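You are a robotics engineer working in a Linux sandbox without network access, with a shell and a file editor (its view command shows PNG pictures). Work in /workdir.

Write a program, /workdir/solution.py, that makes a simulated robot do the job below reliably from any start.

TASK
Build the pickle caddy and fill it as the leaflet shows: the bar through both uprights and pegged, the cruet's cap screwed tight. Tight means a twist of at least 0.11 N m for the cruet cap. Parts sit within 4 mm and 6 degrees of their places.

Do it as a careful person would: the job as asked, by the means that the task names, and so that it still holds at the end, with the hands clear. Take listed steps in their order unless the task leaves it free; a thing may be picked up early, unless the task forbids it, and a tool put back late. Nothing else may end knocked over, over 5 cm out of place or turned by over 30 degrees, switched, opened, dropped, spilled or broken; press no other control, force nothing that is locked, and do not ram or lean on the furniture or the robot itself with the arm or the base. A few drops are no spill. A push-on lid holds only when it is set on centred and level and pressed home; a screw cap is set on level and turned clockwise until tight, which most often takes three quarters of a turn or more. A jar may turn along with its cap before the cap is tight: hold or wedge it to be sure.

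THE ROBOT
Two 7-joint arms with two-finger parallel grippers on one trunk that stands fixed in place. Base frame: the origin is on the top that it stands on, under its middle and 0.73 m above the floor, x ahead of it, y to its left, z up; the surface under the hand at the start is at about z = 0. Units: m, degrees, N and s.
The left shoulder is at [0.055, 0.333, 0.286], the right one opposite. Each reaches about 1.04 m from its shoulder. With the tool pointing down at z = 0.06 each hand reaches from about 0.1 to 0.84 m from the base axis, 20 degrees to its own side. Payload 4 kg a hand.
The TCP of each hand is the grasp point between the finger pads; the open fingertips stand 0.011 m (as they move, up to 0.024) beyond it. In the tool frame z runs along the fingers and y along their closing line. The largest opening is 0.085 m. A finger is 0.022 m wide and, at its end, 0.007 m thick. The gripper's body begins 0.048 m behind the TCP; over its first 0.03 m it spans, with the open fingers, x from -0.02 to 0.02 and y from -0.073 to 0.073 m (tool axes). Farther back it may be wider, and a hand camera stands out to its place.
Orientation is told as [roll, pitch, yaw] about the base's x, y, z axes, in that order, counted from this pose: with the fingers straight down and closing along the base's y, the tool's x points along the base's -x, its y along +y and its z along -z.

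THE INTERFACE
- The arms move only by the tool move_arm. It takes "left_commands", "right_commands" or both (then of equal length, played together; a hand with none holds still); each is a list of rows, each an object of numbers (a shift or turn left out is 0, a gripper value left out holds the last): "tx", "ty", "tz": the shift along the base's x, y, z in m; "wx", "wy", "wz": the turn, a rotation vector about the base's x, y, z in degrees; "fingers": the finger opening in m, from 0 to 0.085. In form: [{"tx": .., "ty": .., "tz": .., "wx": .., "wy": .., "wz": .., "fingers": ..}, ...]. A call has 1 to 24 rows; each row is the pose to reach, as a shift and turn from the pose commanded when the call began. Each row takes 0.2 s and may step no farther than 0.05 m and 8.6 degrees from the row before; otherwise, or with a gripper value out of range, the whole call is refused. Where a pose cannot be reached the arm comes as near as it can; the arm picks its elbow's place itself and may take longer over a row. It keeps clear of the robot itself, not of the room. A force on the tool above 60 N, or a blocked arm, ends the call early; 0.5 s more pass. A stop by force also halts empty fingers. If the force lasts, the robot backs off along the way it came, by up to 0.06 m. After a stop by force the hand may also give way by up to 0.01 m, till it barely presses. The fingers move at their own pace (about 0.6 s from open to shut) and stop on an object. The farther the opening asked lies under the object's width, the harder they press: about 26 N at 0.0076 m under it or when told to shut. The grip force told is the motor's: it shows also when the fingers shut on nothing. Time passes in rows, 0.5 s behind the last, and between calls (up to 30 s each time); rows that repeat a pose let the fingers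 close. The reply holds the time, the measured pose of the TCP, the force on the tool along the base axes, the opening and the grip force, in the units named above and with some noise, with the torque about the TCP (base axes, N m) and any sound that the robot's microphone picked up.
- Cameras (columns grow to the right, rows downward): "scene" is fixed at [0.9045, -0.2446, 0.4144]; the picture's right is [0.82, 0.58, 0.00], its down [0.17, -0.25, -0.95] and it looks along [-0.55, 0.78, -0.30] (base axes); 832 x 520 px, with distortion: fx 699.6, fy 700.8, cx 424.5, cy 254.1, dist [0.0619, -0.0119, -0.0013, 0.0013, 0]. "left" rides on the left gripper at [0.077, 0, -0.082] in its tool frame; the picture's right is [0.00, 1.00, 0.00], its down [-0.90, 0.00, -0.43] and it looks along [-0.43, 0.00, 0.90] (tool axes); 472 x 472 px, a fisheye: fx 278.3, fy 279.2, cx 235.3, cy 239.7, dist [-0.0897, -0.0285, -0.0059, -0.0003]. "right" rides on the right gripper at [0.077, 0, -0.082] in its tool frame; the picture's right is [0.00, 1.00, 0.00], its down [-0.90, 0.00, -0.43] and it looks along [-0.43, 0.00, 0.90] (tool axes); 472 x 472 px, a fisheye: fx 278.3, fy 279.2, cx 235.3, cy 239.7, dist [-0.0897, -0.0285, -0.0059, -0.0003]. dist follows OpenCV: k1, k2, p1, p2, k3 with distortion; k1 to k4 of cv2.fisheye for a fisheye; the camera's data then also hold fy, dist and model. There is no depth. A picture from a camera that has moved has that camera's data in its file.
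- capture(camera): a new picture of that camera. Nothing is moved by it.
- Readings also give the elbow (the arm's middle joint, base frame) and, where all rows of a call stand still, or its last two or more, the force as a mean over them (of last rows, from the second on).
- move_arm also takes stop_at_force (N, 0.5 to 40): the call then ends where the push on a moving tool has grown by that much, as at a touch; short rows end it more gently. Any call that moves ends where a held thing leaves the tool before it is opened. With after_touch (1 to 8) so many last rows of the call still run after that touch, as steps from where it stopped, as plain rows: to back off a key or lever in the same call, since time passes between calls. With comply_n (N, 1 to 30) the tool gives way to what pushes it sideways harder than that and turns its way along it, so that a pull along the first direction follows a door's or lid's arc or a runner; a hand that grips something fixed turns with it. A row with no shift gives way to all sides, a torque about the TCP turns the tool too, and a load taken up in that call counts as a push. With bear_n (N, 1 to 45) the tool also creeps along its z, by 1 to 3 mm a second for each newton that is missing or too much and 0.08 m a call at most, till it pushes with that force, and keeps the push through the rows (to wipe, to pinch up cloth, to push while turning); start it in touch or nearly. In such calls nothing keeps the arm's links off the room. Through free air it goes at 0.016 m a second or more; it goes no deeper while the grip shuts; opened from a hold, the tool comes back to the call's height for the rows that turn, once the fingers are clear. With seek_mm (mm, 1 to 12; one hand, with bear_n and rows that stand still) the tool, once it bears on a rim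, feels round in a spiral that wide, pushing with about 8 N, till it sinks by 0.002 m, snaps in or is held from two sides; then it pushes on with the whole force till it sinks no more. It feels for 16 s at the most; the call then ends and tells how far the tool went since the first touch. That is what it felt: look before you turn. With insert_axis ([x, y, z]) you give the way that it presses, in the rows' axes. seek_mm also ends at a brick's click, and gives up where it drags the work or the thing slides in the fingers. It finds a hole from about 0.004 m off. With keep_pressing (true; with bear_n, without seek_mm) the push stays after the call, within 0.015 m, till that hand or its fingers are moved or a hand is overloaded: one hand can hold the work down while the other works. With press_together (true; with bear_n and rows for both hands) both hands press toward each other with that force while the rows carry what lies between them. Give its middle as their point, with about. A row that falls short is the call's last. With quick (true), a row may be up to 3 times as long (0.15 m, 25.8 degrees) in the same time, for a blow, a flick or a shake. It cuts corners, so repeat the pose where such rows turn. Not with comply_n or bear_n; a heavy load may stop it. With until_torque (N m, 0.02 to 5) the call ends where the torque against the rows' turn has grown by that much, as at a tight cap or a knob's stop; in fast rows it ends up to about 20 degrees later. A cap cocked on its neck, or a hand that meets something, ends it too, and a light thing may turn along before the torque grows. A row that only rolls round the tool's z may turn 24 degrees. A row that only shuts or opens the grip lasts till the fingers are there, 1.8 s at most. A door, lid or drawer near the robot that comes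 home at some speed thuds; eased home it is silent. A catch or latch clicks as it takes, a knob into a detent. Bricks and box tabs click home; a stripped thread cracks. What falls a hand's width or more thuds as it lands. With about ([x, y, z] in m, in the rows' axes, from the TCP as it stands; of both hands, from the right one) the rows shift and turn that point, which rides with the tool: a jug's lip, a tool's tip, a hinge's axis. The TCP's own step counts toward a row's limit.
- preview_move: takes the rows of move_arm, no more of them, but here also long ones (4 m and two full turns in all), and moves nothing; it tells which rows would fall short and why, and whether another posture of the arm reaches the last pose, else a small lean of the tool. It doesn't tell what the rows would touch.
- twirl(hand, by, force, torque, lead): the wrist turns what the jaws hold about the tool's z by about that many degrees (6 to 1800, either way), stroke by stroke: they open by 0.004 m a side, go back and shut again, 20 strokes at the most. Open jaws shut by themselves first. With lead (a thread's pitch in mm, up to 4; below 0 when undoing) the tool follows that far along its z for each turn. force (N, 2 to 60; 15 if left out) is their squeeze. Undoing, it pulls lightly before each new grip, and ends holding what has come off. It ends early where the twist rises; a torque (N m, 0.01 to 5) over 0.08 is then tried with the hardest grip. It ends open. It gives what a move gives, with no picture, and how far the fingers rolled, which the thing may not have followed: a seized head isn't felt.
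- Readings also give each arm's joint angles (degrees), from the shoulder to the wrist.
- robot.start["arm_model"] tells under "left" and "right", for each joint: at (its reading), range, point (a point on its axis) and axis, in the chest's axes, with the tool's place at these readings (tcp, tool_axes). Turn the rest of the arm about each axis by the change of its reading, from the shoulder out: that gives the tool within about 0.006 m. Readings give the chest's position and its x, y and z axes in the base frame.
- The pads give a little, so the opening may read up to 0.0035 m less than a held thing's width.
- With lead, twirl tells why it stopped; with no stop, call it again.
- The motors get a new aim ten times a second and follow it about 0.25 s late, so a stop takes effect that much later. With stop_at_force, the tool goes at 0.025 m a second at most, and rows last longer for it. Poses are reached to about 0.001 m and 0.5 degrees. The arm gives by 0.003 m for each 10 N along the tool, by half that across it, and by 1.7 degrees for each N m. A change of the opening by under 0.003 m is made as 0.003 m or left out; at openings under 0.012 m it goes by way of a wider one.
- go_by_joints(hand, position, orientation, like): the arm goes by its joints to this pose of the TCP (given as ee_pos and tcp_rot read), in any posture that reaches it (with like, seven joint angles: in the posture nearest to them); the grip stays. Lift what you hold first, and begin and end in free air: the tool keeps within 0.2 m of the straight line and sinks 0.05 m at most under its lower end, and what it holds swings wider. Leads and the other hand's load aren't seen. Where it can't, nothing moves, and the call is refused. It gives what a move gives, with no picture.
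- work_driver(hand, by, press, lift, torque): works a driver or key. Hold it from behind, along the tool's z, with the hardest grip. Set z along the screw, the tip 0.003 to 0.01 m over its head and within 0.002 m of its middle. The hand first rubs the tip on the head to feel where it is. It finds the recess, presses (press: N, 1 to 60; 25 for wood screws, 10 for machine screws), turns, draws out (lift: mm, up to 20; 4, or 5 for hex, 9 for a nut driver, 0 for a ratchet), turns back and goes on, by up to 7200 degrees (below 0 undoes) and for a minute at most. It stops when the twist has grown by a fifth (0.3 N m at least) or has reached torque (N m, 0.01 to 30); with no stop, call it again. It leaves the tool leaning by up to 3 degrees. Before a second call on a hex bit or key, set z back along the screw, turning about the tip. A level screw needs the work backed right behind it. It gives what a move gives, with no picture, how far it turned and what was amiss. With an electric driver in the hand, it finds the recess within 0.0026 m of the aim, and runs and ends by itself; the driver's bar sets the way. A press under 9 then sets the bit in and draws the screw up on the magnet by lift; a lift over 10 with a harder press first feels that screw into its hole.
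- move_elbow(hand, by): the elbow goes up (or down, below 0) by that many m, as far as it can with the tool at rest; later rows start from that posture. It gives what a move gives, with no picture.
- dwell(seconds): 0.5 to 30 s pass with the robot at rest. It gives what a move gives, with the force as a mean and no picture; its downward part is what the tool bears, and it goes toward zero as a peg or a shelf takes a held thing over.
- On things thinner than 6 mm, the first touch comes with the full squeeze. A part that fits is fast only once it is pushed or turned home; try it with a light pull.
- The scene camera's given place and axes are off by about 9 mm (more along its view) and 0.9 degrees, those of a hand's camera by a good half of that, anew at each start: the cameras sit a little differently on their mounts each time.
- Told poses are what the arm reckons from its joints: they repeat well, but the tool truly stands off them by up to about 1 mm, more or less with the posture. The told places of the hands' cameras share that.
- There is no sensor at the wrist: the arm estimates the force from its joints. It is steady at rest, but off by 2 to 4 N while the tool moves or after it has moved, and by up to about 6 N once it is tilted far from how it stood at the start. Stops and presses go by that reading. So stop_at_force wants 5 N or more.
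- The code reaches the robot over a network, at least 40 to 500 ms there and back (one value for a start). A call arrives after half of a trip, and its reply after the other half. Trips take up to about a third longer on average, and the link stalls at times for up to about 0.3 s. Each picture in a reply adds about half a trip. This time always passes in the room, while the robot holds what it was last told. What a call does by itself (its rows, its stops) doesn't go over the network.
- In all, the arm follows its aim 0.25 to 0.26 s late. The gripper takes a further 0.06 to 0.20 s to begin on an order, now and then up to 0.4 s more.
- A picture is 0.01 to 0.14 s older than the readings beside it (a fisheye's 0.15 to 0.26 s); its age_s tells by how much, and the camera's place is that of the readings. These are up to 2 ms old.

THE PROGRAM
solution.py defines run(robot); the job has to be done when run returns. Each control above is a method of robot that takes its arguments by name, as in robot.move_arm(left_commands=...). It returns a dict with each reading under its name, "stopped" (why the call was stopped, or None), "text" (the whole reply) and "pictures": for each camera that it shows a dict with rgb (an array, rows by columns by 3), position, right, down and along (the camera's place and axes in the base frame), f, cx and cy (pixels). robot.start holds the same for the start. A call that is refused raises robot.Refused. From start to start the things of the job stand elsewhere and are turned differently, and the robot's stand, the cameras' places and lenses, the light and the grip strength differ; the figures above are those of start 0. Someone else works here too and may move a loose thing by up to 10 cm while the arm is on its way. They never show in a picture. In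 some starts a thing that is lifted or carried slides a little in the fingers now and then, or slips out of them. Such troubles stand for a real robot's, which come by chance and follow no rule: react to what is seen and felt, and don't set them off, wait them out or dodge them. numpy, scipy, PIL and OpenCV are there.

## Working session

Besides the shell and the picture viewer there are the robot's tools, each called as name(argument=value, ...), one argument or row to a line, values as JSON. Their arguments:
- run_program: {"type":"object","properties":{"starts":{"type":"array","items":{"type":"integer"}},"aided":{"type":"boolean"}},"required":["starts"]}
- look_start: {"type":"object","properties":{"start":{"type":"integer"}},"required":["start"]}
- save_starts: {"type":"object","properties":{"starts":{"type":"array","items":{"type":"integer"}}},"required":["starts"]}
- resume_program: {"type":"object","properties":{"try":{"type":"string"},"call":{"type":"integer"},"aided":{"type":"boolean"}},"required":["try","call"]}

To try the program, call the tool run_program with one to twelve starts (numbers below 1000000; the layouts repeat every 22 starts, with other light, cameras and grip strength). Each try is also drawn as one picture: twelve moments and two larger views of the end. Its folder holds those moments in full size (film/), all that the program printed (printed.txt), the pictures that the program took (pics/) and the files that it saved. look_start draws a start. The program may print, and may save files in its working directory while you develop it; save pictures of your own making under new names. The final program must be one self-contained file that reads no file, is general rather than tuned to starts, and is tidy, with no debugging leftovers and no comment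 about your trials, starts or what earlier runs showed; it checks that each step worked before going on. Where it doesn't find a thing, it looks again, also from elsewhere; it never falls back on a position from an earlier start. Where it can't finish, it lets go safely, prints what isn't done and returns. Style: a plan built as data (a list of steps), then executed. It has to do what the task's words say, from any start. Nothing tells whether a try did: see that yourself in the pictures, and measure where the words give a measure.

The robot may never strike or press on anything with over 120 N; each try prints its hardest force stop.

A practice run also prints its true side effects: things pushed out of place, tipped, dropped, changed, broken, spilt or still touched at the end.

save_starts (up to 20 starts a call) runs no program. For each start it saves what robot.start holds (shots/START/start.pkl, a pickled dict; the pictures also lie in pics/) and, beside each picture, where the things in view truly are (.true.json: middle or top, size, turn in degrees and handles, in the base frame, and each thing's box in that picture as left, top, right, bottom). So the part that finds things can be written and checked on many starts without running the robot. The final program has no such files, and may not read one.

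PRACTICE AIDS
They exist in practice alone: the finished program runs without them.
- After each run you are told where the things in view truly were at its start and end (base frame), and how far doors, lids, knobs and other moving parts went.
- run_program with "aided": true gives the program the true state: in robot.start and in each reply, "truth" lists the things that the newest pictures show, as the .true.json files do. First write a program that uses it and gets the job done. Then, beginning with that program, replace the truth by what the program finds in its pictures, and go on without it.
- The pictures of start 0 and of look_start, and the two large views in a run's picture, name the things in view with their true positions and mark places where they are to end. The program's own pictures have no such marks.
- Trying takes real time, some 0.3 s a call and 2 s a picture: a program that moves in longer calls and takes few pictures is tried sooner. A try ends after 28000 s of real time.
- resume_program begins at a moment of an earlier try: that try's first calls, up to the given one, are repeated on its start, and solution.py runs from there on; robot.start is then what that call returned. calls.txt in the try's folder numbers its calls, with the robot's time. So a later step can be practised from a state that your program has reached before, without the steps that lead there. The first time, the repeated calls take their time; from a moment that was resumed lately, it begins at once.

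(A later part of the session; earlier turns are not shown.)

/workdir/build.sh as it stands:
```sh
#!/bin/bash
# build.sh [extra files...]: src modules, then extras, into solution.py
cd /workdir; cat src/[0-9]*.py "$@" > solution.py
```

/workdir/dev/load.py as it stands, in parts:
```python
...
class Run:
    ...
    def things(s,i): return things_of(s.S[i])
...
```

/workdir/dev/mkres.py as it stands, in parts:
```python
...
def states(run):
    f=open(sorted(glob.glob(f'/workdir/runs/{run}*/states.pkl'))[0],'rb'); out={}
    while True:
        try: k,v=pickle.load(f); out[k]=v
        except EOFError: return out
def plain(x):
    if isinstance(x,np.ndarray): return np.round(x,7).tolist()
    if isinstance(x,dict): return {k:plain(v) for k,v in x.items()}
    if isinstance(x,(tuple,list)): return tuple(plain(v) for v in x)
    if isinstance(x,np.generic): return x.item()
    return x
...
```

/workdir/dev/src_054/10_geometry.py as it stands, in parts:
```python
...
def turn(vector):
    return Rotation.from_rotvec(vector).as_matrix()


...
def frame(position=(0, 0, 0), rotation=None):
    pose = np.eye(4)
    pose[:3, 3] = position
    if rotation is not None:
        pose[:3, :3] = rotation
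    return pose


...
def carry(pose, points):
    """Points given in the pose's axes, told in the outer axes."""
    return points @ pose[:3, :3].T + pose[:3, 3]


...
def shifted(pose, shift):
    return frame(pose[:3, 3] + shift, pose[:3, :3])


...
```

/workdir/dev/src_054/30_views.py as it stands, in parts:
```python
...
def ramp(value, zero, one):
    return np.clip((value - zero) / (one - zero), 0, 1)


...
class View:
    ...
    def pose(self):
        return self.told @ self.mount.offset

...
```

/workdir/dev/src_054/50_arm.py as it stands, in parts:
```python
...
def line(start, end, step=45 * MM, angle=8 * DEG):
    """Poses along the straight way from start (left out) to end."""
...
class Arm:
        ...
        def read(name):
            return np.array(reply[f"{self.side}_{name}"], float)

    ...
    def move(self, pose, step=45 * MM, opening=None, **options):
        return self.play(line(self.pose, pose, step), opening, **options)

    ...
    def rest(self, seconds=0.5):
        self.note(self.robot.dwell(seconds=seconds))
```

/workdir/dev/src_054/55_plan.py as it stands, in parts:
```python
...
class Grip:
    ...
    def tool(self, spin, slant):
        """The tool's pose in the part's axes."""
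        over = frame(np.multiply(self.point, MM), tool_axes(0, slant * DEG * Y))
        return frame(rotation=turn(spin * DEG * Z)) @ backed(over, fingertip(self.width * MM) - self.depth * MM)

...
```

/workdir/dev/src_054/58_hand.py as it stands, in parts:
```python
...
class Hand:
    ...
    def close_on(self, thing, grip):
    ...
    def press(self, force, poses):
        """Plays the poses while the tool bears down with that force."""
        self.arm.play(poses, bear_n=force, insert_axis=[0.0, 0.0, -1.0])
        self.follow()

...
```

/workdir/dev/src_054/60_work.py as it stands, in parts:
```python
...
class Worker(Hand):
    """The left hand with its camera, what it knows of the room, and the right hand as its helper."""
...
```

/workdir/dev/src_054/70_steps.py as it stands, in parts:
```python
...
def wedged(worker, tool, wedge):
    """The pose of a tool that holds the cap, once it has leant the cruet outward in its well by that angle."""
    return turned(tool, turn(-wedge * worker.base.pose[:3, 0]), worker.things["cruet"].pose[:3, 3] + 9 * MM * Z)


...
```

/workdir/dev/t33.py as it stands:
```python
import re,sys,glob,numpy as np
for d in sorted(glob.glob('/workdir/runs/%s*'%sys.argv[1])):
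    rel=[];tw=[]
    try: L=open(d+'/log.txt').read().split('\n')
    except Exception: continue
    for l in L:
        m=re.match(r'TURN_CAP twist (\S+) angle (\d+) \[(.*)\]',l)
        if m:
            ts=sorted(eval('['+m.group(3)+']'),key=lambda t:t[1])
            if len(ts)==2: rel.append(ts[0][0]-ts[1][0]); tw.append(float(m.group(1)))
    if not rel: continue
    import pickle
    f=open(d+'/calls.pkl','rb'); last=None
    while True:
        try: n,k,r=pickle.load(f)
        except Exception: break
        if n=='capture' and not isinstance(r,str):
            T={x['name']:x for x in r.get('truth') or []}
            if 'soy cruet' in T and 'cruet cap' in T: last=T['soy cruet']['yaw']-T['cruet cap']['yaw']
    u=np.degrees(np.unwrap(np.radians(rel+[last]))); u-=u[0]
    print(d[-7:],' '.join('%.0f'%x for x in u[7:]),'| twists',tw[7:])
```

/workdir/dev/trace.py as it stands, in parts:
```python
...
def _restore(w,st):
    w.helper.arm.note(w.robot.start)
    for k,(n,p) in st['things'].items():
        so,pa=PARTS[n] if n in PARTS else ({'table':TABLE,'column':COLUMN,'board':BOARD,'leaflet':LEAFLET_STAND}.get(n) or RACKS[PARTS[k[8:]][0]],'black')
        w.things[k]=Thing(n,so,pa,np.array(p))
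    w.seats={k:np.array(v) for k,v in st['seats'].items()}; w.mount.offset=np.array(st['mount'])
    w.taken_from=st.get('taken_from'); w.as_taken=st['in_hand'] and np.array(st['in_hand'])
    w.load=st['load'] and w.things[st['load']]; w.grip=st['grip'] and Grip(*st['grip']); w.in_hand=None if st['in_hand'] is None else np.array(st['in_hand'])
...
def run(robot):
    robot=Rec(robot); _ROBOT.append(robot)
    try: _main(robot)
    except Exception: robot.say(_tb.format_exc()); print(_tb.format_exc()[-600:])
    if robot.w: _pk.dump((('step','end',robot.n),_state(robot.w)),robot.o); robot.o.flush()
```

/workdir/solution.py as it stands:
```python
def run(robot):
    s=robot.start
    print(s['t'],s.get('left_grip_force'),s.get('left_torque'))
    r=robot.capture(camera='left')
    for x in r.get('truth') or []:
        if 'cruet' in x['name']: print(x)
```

resume_program(
  try="055_start400",
  call=429,
  aided=true,
)

```text
start 400: the program ran to its end; ended at 834 s after 1 calls; force stops 0; side effects: none; picture: runs/059_start400/film.png
truly, at the start (base frame, m): caddy base middle [0.466, 0.584, 0.024], turned 99.0 degrees; white pickle crock middle [0.325, 0.465, 0.038], turned 90.0 degrees; blue pickle crock middle [0.31, 0.873, 0.038], turned 101.0 degrees; soy cruet middle [0.352, 0.265, 0.037], turned 88.0 degrees; chilli shaker middle [0.304, 0.942, 0.052], turned 21.0 degrees; caddy upright middle [0.44, 0.45, 0.085], turned 90.0 degrees; locking peg middle [0.47, 0.36, 0.038], turned 90.0 degrees; caddy upright middle [0.44, 0.85, 0.085], turned 90.0 degrees; locking peg middle [0.47, 0.94, 0.038], turned 90.0 degrees; carrying bar middle [0.26, 0.65, 0.02], turned 90.0 degrees; white crock lid middle [0.311, 0.341, 0.025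], turned 8.0 degrees; blue crock lid middle [0.196, 0.964, 0.019], turned -42.0 degrees; cruet cap middle [0.205, 0.335, 0.02], turned 98.0 degrees; black board middle [0.37, 0.65, 0.015], turned 90.0 degrees; teal t-shirt middle [0.328, -0.09, 0.022], its own corners (two of the hem, then the upper outer ends) [[0.379, -0.067, 0.003], [0.324, -0.096, 0.002], [0.296, -0.028, 0.001], [0.372, -0.205, 0.002]], the middle of its top edge [0.283, -0.125, 0.002], 22% lying open; pickle caddy leaflet middle [0.104, 0.661, 0.133], turned 91.0 degrees
truly, at the end (base frame, m): caddy base middle [0.466, 0.584, 0.024], turned 99.0 degrees; white pickle crock middle [0.506, 0.554, 0.044], turned 84.0 degrees; blue pickle crock middle [0.496, 0.625, 0.044], turned 87.0 degrees; soy cruet middle [0.435, 0.542, 0.055], turned 62.0 degrees; chilli shaker middle [0.304, 0.942, 0.052], turned 21.0 degrees; caddy upright middle [0.48, 0.497, 0.091], turned 98.0 degrees; locking peg middle [0.47, 0.36, 0.038], turned 90.0 degrees; caddy upright middle [0.453, 0.672, 0.091], turned 99.0 degrees; locking peg middle [0.47, 0.94, 0.038], turned 90.0 degrees; carrying bar middle [0.26, 0.65, 0.02], turned 90.0 degrees; white crock lid middle [0.506, 0.554, 0.077], turned 44.0 degrees; blue crock lid middle [0.495, 0.625, 0.077], turned -51.0 degrees; cruet cap middle [0.435, 0.542, 0.094], turned 82.0 degrees; black board middle [0.37, 0.65, 0.015], turned 90.0 degrees; teal t-shirt middle [0.328, -0.09, 0.022], its own corners (two of the hem, then the upper outer ends) [[0.379, -0.067, 0.003], [0.324, -0.096, 0.002], [0.296, -0.028, 0.001], [0.372, -0.205, 0.002]], the middle of its top edge [0.283, -0.125, 0.002], 22% lying open; pickle caddy leaflet middle [0.104, 0.661, 0.133], turned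 91.0 degrees
832.7 0.1 [0.17, 0.2, -0.19]
{'name': 'soy cruet', 'centre': [0.435, 0.542, 0.055], 'size': [0.046, 0.046, 0.074], 'yaw': 62.0, 'tilt': 0, 'foot_top_z': [0.018, 0.092]}
{'name': 'cruet cap', 'centre': [0.435, 0.542, 0.094], 'size': [0.032, 0.032, 0.028], 'yaw': 82.0, 'tilt': 0, 'foot_top_z': [0.08, 0.108]}
```

```bash
cd /workdir && python3 dev/t33.py 054; python3 dev/t33.py 053; python3 dev/t33.py 043; cat dev/mkcap.py; ls dev | tr '\n' ' '; ls runs | sed 's/_start.*//' | uniq -c | tr '\n' ' '
```

```text
tart132 624 703 720 720 720 720 | twists [0.13, 0.15, 0.11, 0.17, 0.15]
tart135 620 700 721 721 720 720 721 | twists [0.03, 0.11, 0.17, 0.11, 0.19, 0.2]
tart137 626 702 712 712 713 713 719 720 720 720 | twists [0.02, 0.09, 0.03, 0.07, 0.06, 0.13, 0.06, 0.11, 0.22]
tart139 618 706 720 719 719 719 720 720 | twists [0.07, 0.06, 0.22, 0.18, 0.11, 0.06, 0.18]
tart140 620 704 720 720 721 720 | twists [0.04, 0.18, 0.06, 0.17, 0.17]
tart143 617 704 720 720 720 720 720 720 720 720 | twists [0.07, 0.1, 0.15, 0.13, 0.16, 0.13, 0.06, 0.05, 0.12]
tart153 621 707 719 720 720 720 | twists [0.06, 0.3, 0.1, 0.38, 0.32]
tart230 621 707 720 720 720 719 | twists [0.1, 0.15, 0.17, 0.06, 0.19]
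tart234 621 705 720 721 720 | twists [0.12, 0.18, 0.28, 0.15]
tart278 609 695 719 720 720 721 720 720 721 720 | twists [0.05, 0.13, 0.12, 0.07, 0.09, 0.18, 0.05, 0.17, 0.2]
tart291 626 708 720 720 720 720 720 | twists [-0.01, 0.1, 0.17, 0.17, 0.1, 0.14]
tart307 623 700 720 720 720 721 | twists [0.04, 0.25, 0.3, 0.11, 0.15]
tart161 625 706 720 721 720 720 | twists [0.07, 0.27, 0.09, 0.24, 0.24]
tart203 625 710 720 720 720 | twists [0.1, 0.18, 0.4, 0.2]
tart223 617 702 720 720 720 720 720 | twists [0.03, 0.07, 0.05, 0.21, 0.13, 0.18]
tart230 618 704 720 719 719 719 719 720 720 719 | twists [0.04, 0.03, 0.0, 0.02, 0.11, 0.06, 0.09, 0.09, 0.02]
tart234 620 704 720 719 720 719 | twists [0.06, 0.23, 0.23, 0.1, 0.27]
tart275 624 708 721 720 720 720 721 720 | twists [0.03, 0.19, 0.11, 0.07, 0.27, 0.12, 0.23]
tart278 609 695 711 714 716 716 720 720 720 | twists [0.06, 0.08, 0.14, 0.11, 0.1, 0.23, 0.09, 0.25]
tart287 626 705 720 720 720 720 720 721 720 | twists [0.09, 0.06, 0.16, 0.13, 0.11, 0.12, 0.06, 0.18]
tart291 622 706 720 720 720 719 720 720 | twists [0.1, 0.09, 0.12, 0.16, 0.1, 0.14, 0.18]
tart307 616 704 720 720 720 720 720 721 720 720 | twists [0.11, 0.16, 0.08, 0.04, 0.1, 0.09, 0.22, 0.08, 0.08]
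tart309 621 705 720 720 720 720 720 720 720 720 | twists [0.05, 0.07, 0.11, 0.08, 0.06, 0.05, 0.08, 0.12, 0.12]
tart314 620 706 721 720 720 | twists [0.08, 0.16, 0.19, 0.18]
tart121 624 706 720 720 721 | twists [0.08, 0.18, 0.17, 0.23]
tart132 620 707 721 721 720 721 721 720 721 | twists [0.11, 0.1, 0.04, 0.17, 0.04, -0.01, 0.13, 0.14]
tart133 620 708 720 720 720 | twists [0.02, 0.19, 0.34, 0.29]
tart134 620 703 720 719 719 719 | twists [0.02, 0.12, 0.18, 0.18, 0.13]
tart135 616 702 720 721 720 721 | twists [0.07, 0.09, 0.22, 0.18, 0.17]
tart136 627 709 714 716 719 719 | twists [0.11, 0.06, 0.14, 0.14, 0.14]
tart137 619 704 720 720 719 720 720 720 719 720 | twists [0.02, 0.08, 0.07, 0.08, 0.03, 0.1, 0.16, 0.05, 0.06]
tart138 611 700 721 721 721 720 635 | twists [0.01, 0.14, 0.16, 0.06, 0.12, 0.18]
tart140 620 702 720 721 720 720 720 | twists [0.06, 0.12, 0.18, 0.09, 0.23, 0.14]
tart141 623 705 720 721 721 721 721 721 721 721 | twists [0.16, 0.04, 0.19, 0.05, 0.11, 0.02, 0.11, 0.13, 0.06]
"""mkcap.py RUN CAPTURE STEP [laststep]: goes on from the state at that capture"""
import sys,pickle,subprocess
sys.argv,a=sys.argv[:1],sys.argv[1:]
src=open('/workdir/dev/mkres.py').read().split('run,name=')[0]; exec(src)
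S=states(a[0]); name=a[2]; last=a[3] if len(a)>3 else 'peg 2'
open('/workdir/dev/_res.py','w').write(f'''
_ST={plain(S[int(a[1])])!r}
def _main(robot):
    if robot.start['t']<1: return _run(robot)
    w=Worker(robot); _restore(w,_ST)
    for step in PLAN:
        if step.part not in w.seats or step.part=={name!r}:
            if not carry_out(w,step): break
        if step.part=={last!r}: break
    if 'peg 2' in w.seats: print('review',[s.part for s in review(w)])
    w.withdraw()
''')
subprocess.run(['/workdir/build.sh','dev/trace.py','dev/_res.py'])
_res.py a1.py a2.py calls.py capexp.py dragtest.py drop.py e1.py e2.py e3.py e4.py e5.py e6.py e7.py e8.py ehead.py hover.pkl light.pkl load.py look459.py m1.py m2.py m3.py m4.py m407.png mini.py mkcap.py mkloads.py mkres.py mkwedge.py o.png o63.png pegdrop.py pegdrop2.py pegstrip.py prev.py rec.py rows.pkl show.py sl.py slides.py solution_042.py solution_055.py src_046 src_053 src_054 stats.py sub.py t1.py t10.py t11.py t12.py t13.py t14.py t15.py t16.py t17.py t18.py t19.py t2.py t20.py t21.py t22.py t23.py t3.py t30.py t31.py t32.py t33.py t34.py t35.py t36.py t37.py t38.py t39.py t4.py t40.py t41.py t42.py t43.py t44.py t45.py t46.py t47.py t48.py t49.py t5.py t50.py t51.py t52.py t53.py t54.py t55.py t56.py t57.py t58.py t59.py t5h.py t60.py t61.py t62.py t63.py t64.py t65.py t66.py t67.py t68.py t69.py t7.py t70.py t71.py t72.py t73.py t74.py t75.py t76.py t77.py t78.py t79.py t8.py t80.py t9.py tl.py trace.py v.py v1.py wedge.py x1.py       1 002       1 004       1 005       1 006      12 007       1 008       1 009       1 010       1 011       1 012       1 013       1 014       1 015       1 016       4 017       1 018       1 019       1 020       1 021       1 022      12 023      12 024       1 025      12 026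      12 027      12 028       1 029      12 030      12 031       8 032      12 033       1 034       1 035       1 036       1 037      12 038      12 039      12 040      10 041      12 042      11 043       1 044       1 045      10 046      12 053      12 054      12 055       1 056       1 057       1 058       1 059 
```

```bash
cd /workdir && cat dev/capexp.py; echo -----; cat dev/wedge.py; echo -----; cat dev/mkwedge.py | head -30; grep -l -i "until_torque\|twirl" dev/*.py runs/*/solution.py | head -20; ls -la --time-style=+%H:%M runs | grep -v "_start.*_" | awk '{print $6,$7}' | awk -F'_start' '{a[$1]++; if(a[$1]==1) print $0}' | tail -n +3 | sort -k2 -u | tr '\n' ';' | cut -c1-2500
```

```text
# ---- dev only: cap twist experiment
PLAN[:]=[PLAN[6],PLAN[7]]
def review(w): return []
def _stroke(worker, start, angle, push, wedge):
    arm, cap, R = worker.arm, worker.things["cap"], worker.robot
    def grasp():
        return frame(carry(cap.pose, CAP_GRIP.tool(0, 0)[:3, 3]), start[:3, :3])
    worker.move(grasp(), 10 * MM)
    worker.see_base([worker.look()])
    worker.move(grasp(), 10 * MM)
    worker.close_on(cap, CAP_GRIP)
    worker.note_seat(cap)
    z0=arm.pose[2,3]; sq=arm.squeeze
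    if push is None: push=float(np.clip(PAD_HOLD*sq,13,26))
    worker.move(shifted(wedged(worker, arm.pose, wedge), -0.3 * MM * push * Z))
    worker.press(push, [arm.pose] * 2 + line(arm.pose, arm.pose @ frame(rotation=turn(angle * Z))))
    def three():
        out=[-arm.torque@arm.pose[:3,2]]
        for _ in range(2): arm.rest(); out.append(-arm.torque@arm.pose[:3,2])
        return out
    F=arm.force.copy(); z1=arm.pose[2,3]
    a=three(); worker.ease_off(); b=three()
    if wedge: worker.move(wedged(worker, arm.pose, -wedge))
    z2=arm.pose[2,3]
    worker.let_go(0)
    R.say('EXP',repr(dict(push=round(push,1),wedge=round(wedge/DEG),sq=sq,F=F.round(1).tolist(),dz=[round((z-z0)*1000,1) for z in(z1,z2)],a=np.round(a,3).tolist(),b=np.round(b,3).tolist(),base=np.round(worker.base.centre[:2]*1000,1).tolist())))
_screw=screw_on
def _screw2(w,step):
    _screw(w,step)
    start,angle=free_stroke(w,step.seat(w)); w.travel(backed(start,40*MM),42*MM)
    for push,wedge in [(None,12),(13,12),(None,0),(None,6),(13,0)]*2:
        _stroke(w,start,min(angle,45*DEG),push,wedge*DEG)
    w.move(backed(w.arm.pose,APPROACH),15*MM); check_seat(w,step)
PLAN[1].action=_screw2
-----


def _tell(w,tag,cap=True):
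    R=w.robot
    if cap: R.capture(camera='left')
    T={x['name']:x for x in R.truth}; b,c,k=T['caddy base'],T['soy cruet'],T['cruet cap']
    print('%-7s rel %.0f cruet %s y%.0f t%d cap %s y%.0f base %s %.0f | tcp %s F %s'%(tag,(c['yaw']-k['yaw']-_REL0-400)%360+400,_r(c['centre'],1000,0),c['yaw'],c['tilt'],_r(k['centre'],1000,0),k['yaw'],_r(b['centre'][:2],1000,0),b['yaw'],_r(w.arm.pose[:3,3]),_r(w.arm.force,1)))

def _stroke(worker, start, angle, push, wedge, rot=1, way=90, step=8):
    arm, cap, R = worker.arm, worker.things["cap"], worker.robot
    def grasp():
        return frame(carry(cap.pose, CAP_GRIP.tool(0, 0)[:3, 3]), start[:3, :3])
    worker.move(grasp(), 10 * MM)
    worker.see_base([worker.look()])
    _tell(worker,'N%d w%.0f'%(push,wedge/DEG),False)
    if not push: return
    worker.move(grasp(), 10 * MM)
    worker.close_on(cap, CAP_GRIP)
    worker.note_seat(cap)
    out=worker.base.pose[:3,:3]@level(way*DEG)
    foot = worker.things["cruet"].pose[:3, 3] + 9 * MM * Z
    lean=turn(wedge * np.cross(Z,out))
    home=arm.pose
    goal=shifted(turned(arm.pose, lean, foot), -0.3 * MM * push * Z)
    if not rot: goal=frame(goal[:3,3],home[:3,:3])
    worker.move(goal)
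    p0=arm.pose; t0=arm.torque[2]
    arm.play([arm.pose] * 2 + line(arm.pose, arm.pose @ frame(rotation=turn(angle * Z)),angle=step*DEG),bear_n=push,insert_axis=[0.,0.,-1.],until_torque=_UT)
    print('        turned %.0f Tz %.2f %.2f %s'%(gap_between(p0,arm.pose)[1]/DEG,t0,arm.torque[2],(arm.stopped or '')[:90]))
    if _MID: _tell(worker,' turned')
    worker.ease_off()
    worker.move(turned(arm.pose, lean.T, foot) if rot else shifted(arm.pose,(home-goal)[:3,3]*(1,1,0)))
    worker.let_go(0)

_MID=True
_UT=0.25
def _exp(w,robot):
    step=PLAN[7]
    w.load=None
    w.things['cap'].pose=step.seat(w); w.note_seat(w.things['cap'])
    start, angle = free_stroke(w, step.seat(w))
    for push,wedge,*more in _SEQ+[(0,0)]:
        _stroke(w,start,45*DEG,push,wedge*DEG,*more)
-----
"""mkwedge.py RUN CAPTURE REL0 SEQ"""
import sys,pickle,subprocess
sys.argv,a=sys.argv[:1],sys.argv[1:]
src=open('/workdir/dev/mkres.py').read().split('run,name=')[0]; exec(src)
S=states(a[0])
open('/workdir/dev/_res.py','w').write(f'''
_ST={plain(S[int(a[1])])!r}
_REL0={a[2]}
_SEQ={a[3]}
def _main(robot):
    if robot.start['t']<1: return _run(robot)
    w=Worker(robot); _restore(w,_ST); _exp(w,robot)
''')
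subprocess.run(['/workdir/build.sh','dev/trace.py','dev/_res.py','dev/wedge.py'])
dev/e4.py
dev/e6.py
dev/wedge.py
runs/008_start8/solution.py
runs/010_start8/solution.py
runs/013_start8/solution.py
runs/015_start8/solution.py
runs/037_start86/solution.py
08:03 ..;07:56 002_start1;07:56 004_start0;07:56 005_start8;07:56 006_start8;07:56 007_start1;07:56 008_start8;07:56 009_start8;07:56 010_start8;07:56 011_start8;07:56 012_start8;07:56 013_start8;07:56 014_start8;07:56 015_start8;07:56 016_start8;07:56 017_start12;07:56 018_start20;07:56 019_start20;07:56 020_start20;07:56 021_start20;07:56 022_start20;07:56 023_start0;07:56 024_start1;07:56 025_start3;07:56 026_start11;07:56 027_start23;07:56 028_start37;07:56 029_start3;07:56 030_start40;07:57 031_start56;07:57 032_start40;07:57 033_start75;07:57 034_start86;07:57 035_start86;07:57 036_start86;07:57 037_start86;07:57 038_start87;07:57 039_start56;07:57 040_start100;07:57 041_start100;08:28 042_start120;08:30 042_start121;08:29 042_start122;08:24 042_start123;08:31 042_start125;08:27 042_start130;08:55 043_start121;09:00 043_start132;08:57 043_start135;08:59 043_start136;09:04 043_start137;08:58 043_start138;08:47 043_start139;09:37 044_start121;09:57 045_start138;10:24 046_start121;10:25 046_start139;10:26 046_start143;10:22 046_start147;10:20 046_start153;10:27 046_start157;10:12 046_start161;11:18 053_start161;11:12 053_start203;11:11 053_start223;11:21 053_start230;11:28 053_start234;11:16 053_start275;11:23 053_start278;11:13 053_start287;11:17 053_start291;11:15 053_start309;12:22 054_start132;12:27 054_start137;12:18 054_start140;12:24 054_start143;12:25 054_start230;12:23 054_start291;12:20 054_start307;13:03 055_start400;12:57 055_start401;12:58 055_start402;12:54 055_start403;12:55 055_start404;12:59 055_start406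;12:53 055_start407;12:51 055_start409;13:07 056_start407;13:07 057_start407;13:21 058_start400;13:27 059_start400;
```

```bash
cd /workdir && grep -n "TURN_CAP\|STEP cap" runs/054_start153/log.txt | cut -c1-140; awk '/TURN_CAP/{n++} n>=7 && n<9' runs/054_start153/log.txt | cut -c1-190; grep -n "REL0\|mkwedge" -r dev/*.py | head -3
```

```text
329:==== STEP cap call 230 t370
399:TURN_CAP twist 0.010 angle 90 [(-121.0, 0.055, 0), (-15.0, 0.1, 0)] sc(90) cpu0
410:TURN_CAP twist 0.110 angle 90 [(-123.0, 0.055, 0), (-105.0, 0.099, 0)] sc(90) cpu0
421:TURN_CAP twist -0.010 angle 90 [(-123.0, 0.055, 0), (166.0, 0.099, 0)] sc(89) cpu0
433:TURN_CAP twist 0.000 angle 90 [(-124.0, 0.055, 0), (76.0, 0.098, 0)] sc(90) cpu0
444:TURN_CAP twist 0.010 angle 90 [(-126.0, 0.055, 0), (-14.0, 0.097, 0)] sc(88) cpu0
456:TURN_CAP twist 0.020 angle 90 [(-126.0, 0.055, 0), (-103.0, 0.096, 0)] sc(89) cpu0
467:TURN_CAP twist 0.010 angle 90 [(-127.0, 0.055, 0), (167.0, 0.096, 0)] sc(89) cpu0
479:TURN_CAP twist 0.060 angle 90 [(-128.0, 0.055, 0), (77.0, 0.095, 0)] sc(89) cpu0
493:TURN_CAP twist 0.300 angle 45 [(-132.0, 0.055, 0), (-13.0, 0.094, 0)] sc(89) cpu0
506:TURN_CAP twist 0.100 angle 45 [(-160.0, 0.055, 0), (-53.0, 0.094, 0)] sc(89) cpu0
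519:TURN_CAP twist 0.380 angle 45 [(170.0, 0.055, 0), (-84.0, 0.094, 0)] sc(89) cpu0
533:TURN_CAP twist 0.320 angle 45 [(142.0, 0.055, 0), (-112.0, 0.094, 0)] sc(89) cpu0
TURN_CAP twist 0.010 angle 90 [(-127.0, 0.055, 0), (167.0, 0.096, 0)] sc(89) cpu0
  #341 move 12  t529 (354.0 514.2 108.8) (-0.1 0.1 -25.1) F(1.1 0.3 -0.7) T(-0.31 0.05 0.01) op41.3 (-1 27 42 122 -28 40 -93) 
  #342 dwel 0 second=0.5 t530 (354.1 514.0 108.9) (-0.1 0.0 -25.2) F(1.1 0.3 -0.7) T(-0.31 0.05 0.02) op41.3 (-1 27 42 122 -28 40 -93) 
  #343 capt
SEE_BASE base (391.0 550.2 24.0) T0.0 err(-0.0 0.2 0.0) trueT0 yawerr0.1 sc(89) cpu0
  #344 move 1  t531 (355.7 513.9 108.8) (-0.1 0.0 -24.7) F(1.1 -0.5 -1.1) T(-0.16 0.08 0.05) op41.3 (-0 27 42 122 -28 41 -94) 
  #345 move 1  t533 (355.7 513.9 108.8) (-0.1 0.0 -24.7) F(1.1 -0.6 -1.1) T(-0.18 0.12 0.04) op31.2 (-1 27 42 122 -28 41 -94) 
  #346 move 1  t534 (355.8 514.0 108.7) (-0.2 0.0 -24.7) F(0.0 -1.1 3.5) T(-0.19 0.11 0.06) op31.2 (-1 27 42 122 -28 41 -94) 
  #347 move 14 bear_n=9 t537 (355.1 514.6 108.0) (0.0 -0.4 -114.8) F(-1.3 -0.1 6.8) T(-0.27 0.28 0.07) op31.2 (-20 24 17 121 -11 37 -21) 
  #348 move 1  t538 (355.1 514.6 108.0) (0.0 -0.4 -114.9) F(-0.4 -0.1 4.7) T(-0.26 0.24 0.03) op31.2 (-20 24 17 121 -11 37 -21) 
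  #349 move 1  t539 (355.0 514.7 108.1) (0.1 -0.5 -114.9) F(0.5 0.7 -0.1) T(-0.31 0.15 0.01) op31.2 (-20 23 17 121 -12 37 -21) 
  #350 move 1  t540 (355.0 514.7 108.0) (0.1 -0.5 -114.8) F(0.9 0.4 -0.6) T(-0.34 0.12 0.01) op41.3 (-20 23 17 121 -12 37 -21) 
TURN_CAP twist 0.060 angle 90 [(-128.0, 0.055, 0), (77.0, 0.095, 0)] sc(89) cpu0
  #351 move 12  t543 (354.9 513.8 108.2) (0.1 0.2 -25.0) F(0.4 1.3 -1.0) T(-0.44 0.01 0.06) op41.3 (-0 27 42 122 -28 40 -94) 
  #352 dwel 0 second=0.5 t544 (355.3 513.8 108.0) (0.1 0.2 -25.2) F(0.0 0.9 -1.1) T(-0.33 -0.07 0.10) op41.3 (-0 27 42 122 -28 40 -94) 
  #353 capt
SEE_BASE base (390.7 550.1 24.0) T0.0 err(-0.3 0.1 0.0) trueT0 yawerr0.1 sc(89) cpu0
  #354 move 1  t545 (355.3 513.8 108.1) (0.1 0.2 -25.2) F(0.1 0.8 -1.1) T(-0.33 -0.07 0.10) op41.3 (-0 27 42 122 -28 40 -94) 
  #355 move 1  t546 (354.9 513.5 108.2) (0.0 0.2 -24.7) F(0.5 -0.7 -1.0) T(-0.13 0.09 0.10) op31.2 (-0 27 42 122 -28 40 -94) 
  #356 move 2  t547 (348.4 514.2 108.2) (3.2 -8.0 -25.4) F(7.9 -1.6 17.3) T(-0.61 0.12 0.06) op31.6 (-10 22 36 130 -38 32 -80) 
  #357 move 8 bear_n=25.74 t550 (348.7 515.0 105.9) (8.7 -3.0 -69.7) F(7.2 -3.2 24.2) T(-0.64 0.17 0.37) op32.0 (-20 20 22 130 -31 27 -43) 
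  #358 move 1  t550 (347.8 514.9 106.4) (8.9 -2.6 -69.9) F(6.5 0.4 6.3) T(-0.29 -0.26 0.18) op32.0 (-20 20 22 131 -30 26 -43) 
  #359 move 1  t551 (347.2 515.1 106.9) (8.8 -2.6 -70.0) F(5.2 -0.3 4.7) T(-0.18 -0.22 0.14) op32.0 (-20 20 23 131 -30 27 -43) 
  #360 move 1  t552 (346.2 515.0 107.4) (8.7 -2.5 -70.0) F(4.9 0.5 1.9) T(-0.23 -0.10 0.07) op31.6 (-19 20 23 131 -30 27 -43) 
  #361 move 2  t553 (355.2 514.9 107.4) (0.8 0.0 -69.7) F(1.0 0.9 2.4) T(-0.30 -0.15 0.10) op31.6 (-10 24 30 123 -20 37 -56) 
  #362 move 1  t554 (354.3 514.0 106.2) (0.7 0.2 -69.7) F(0.2 1.3 -0.5) T(-0.44 0.00 0.16) op41.3 (-10 24 30 123 -20 36 -57) 
dev/mkwedge.py:1:"""mkwedge.py RUN CAPTURE REL0 SEQ"""
dev/mkwedge.py:8:_REL0={a[2]}
dev/wedge.py:7:    print('%-7s rel %.0f cruet %s y%.0f t%d cap %s y%.0f base %s %.0f | tcp %s F %s'%(tag,(c['yaw']-k['yaw']-_REL0-400)%360+400,_r(c['centre'],1000,0),c['yaw'],c['tilt'],_r(k['centre'],1000,0),k['yaw'],_r(b['centre'][:2],1000,0),b['yaw'],_r(w.arm.pose[:3,3]),_r(w.arm.force,1)))
```

```bash
cd /workdir && cat > dev/ramp.py <<'E'


def _exp(w,robot):
    arm,cap=w.arm,w.things['cap']
    def rel():
        robot.capture(camera='left'); T={x['name']:x for x in robot.truth}
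        return (T['soy cruet']['yaw']-T['cruet cap']['yaw']-_REL0-400)%360+400,T['soy cruet']['yaw']
    w.move(frame(carry(cap.pose, CAP_GRIP.tool(0, 0)[:3, 3]), arm.pose[:3, :3]))
    w.close_on(cap,CAP_GRIP)
    w.move(shifted(wedged(w,arm.pose,_W*DEG),-0.3*MM*24*Z))
    w.press(24,[arm.pose]*2+line(arm.pose,arm.pose@frame(rotation=turn(40*DEG*Z))))
    out=[]
    for k in range(_N):
        robot.r.move_arm(left_commands=[dict(zip(('wx','wy','wz'),map(float,arm.pose[:3,2]*(6 if k<6 else 3)))) ],bear_n=24,insert_axis=[0.,0.,-1.]) and None
        arm.rest()
        out.append('%.0f/%.0f T%.2f F%.0f'%(*rel(),-arm.torque@arm.pose[:3,2],arm.force[2]))
    print(' | '.join(out))
E
cat > dev/mkramp.py <<'E'
"""mkramp.py RUN CAPTURE REL0 WEDGE N"""
import sys,pickle,subprocess
sys.argv,a=sys.argv[:1],sys.argv[1:]
src=open('/workdir/dev/mkres.py').read().split('run,name=')[0]; exec(src)
S=states(a[0])
open('/workdir/dev/_res.py','w').write(f'''
_ST={plain(S[int(a[1])])!r}
_REL0={a[2]}
_W={a[3]}
_N={a[4]}
def _main(robot):
    w=Worker(robot); _restore(w,_ST); _exp(w,robot)
''')
subprocess.run(['/workdir/build.sh','dev/trace.py','dev/_res.py','dev/ramp.py'])
E
python3 dev/mkramp.py 054_start153 343 -106 5 36
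```

```text
(no output)
```

resume_program(
  try="054_start153",
  call=343,
  aided=true,
)

```text
start 153: the program ran to its end; ended at 605 s after 112 calls; force stops 0; side effects: caddy cap is still touched; caddy end0 is still touched; picture: runs/060_start153/film.png
truly, at the start (base frame, m): caddy base middle [0.39, 0.55, 0.024], turned 90.0 degrees; white pickle crock middle [0.347, 0.347, 0.038], turned 28.0 degrees; blue pickle crock middle [0.541, 0.803, 0.033], turned 151.0 degrees; soy cruet middle [0.474, 0.167, 0.037], turned -154.0 degrees; chilli shaker middle [0.512, 0.894, 0.052], turned -69.0 degrees; caddy upright middle [0.44, 0.35, 0.085], turned 90.0 degrees; locking peg middle [0.47, 0.26, 0.038], turned 90.0 degrees; caddy upright middle [0.44, 0.75, 0.085], turned 90.0 degrees; locking peg middle [0.47, 0.84, 0.038], turned 90.0 degrees; carrying bar middle [0.26, 0.55, 0.02], turned 90.0 degrees; white crock lid middle [0.378, 0.244, 0.025], turned -59.0 degrees; blue crock lid middle [0.288, 0.779, 0.025], turned 32.0 degrees; cruet cap middle [0.225, 0.281, 0.026], turned -48.0 degrees; black board middle [0.37, 0.55, 0.015], turned 90.0 degrees; pickle caddy leaflet middle [0.091, 0.643, 0.133], turned 88.0 degrees; teal t-shirt middle [0.328, -0.19, 0.022], its own corners (two of the hem, then the upper outer ends) [[0.379, -0.167, 0.003], [0.324, -0.196, 0.002], [0.296, -0.128, 0.001], [0.372, -0.305, 0.002]], the middle of its top edge [0.283, -0.225, 0.002], 22% lying open
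truly, at the end (base frame, m): caddy base middle [0.397, 0.539, 0.024], turned 82.0 degrees; white pickle crock middle [0.427, 0.498, 0.044], turned 46.0 degrees; blue pickle crock middle [0.438, 0.57, 0.044], turned 158.0 degrees; soy cruet middle [0.356, 0.511, 0.056], turned 171.0 degrees; chilli shaker middle [0.512, 0.894, 0.052], turned -69.0 degrees; caddy upright middle [0.381, 0.449, 0.092], turned 82.0 degrees; locking peg middle [0.47, 0.26, 0.038], turned 90.0 degrees; caddy upright middle [0.41, 0.627, 0.091], turned 82.0 degrees; locking peg middle [0.47, 0.84, 0.038], turned 90.0 degrees; carrying bar middle [0.26, 0.55, 0.02], turned 90.0 degrees; white crock lid middle [0.426, 0.498, 0.077], turned -11.0 degrees; blue crock lid middle [0.437, 0.57, 0.077], turned 52.0 degrees; cruet cap middle [0.357, 0.513, 0.095], turned -83.0 degrees; black board middle [0.37, 0.55, 0.015], turned 90.0 degrees; pickle caddy leaflet middle [0.091, 0.643, 0.133], turned 88.0 degrees; teal t-shirt middle [0.328, -0.19, 0.022], its own corners (two of the hem, then the upper outer ends) [[0.379, -0.167, 0.003], [0.324, -0.196, 0.002], [0.296, -0.128, 0.001], [0.372, -0.305, 0.002]], the middle of its top edge [0.283, -0.225, 0.002], 22% lying open
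666/-127 T0.11 F25 | 672/-127 T0.15 F22 | 679/-127 T0.16 F24 | 685/-127 T0.16 F21 | 691/-127 T0.16 F23 | 696/-128 T0.09 F24 | 699/-128 T0.05 F23 | 702/-128 T0.07 F24 | 703/-129 T0.10 F24 | 706/-130 T0.14 F24 | 708/-131 T0.08 F23 | 709/-132 T0.18 F23 | 711/-133 T0.13 F22 | 714/-133 T0.23 F26 | 715/-135 T0.18 F22 | 717/-136 T0.15 F24 | 719/-137 T0.20 F23 | 720/-138 T0.26 F24 | 720/-141 T0.15 F23 | 719/-144 T0.47 F26 | 720/-146 T0.58 F23 | 719/-149 T0.88 F22 | 720/-151 T0.93 F24 | 720/-153 T1.00 F24 | 720/-156 T1.03 F23 | 720/-159 T1.05 F23 | 720/-162 T0.90 F24 | 720/-165 T0.81 F26 | 720/-169 T0.45 F24 | 720/-172 T0.58 F24 | 720/-174 T0.92 F23 | 720/-177 T0.94 F24 | 720/180 T0.87 F23 | 720/177 T0.93 F25 | 720/174 T1.10 F24 | 720/171 T1.16 F25
```

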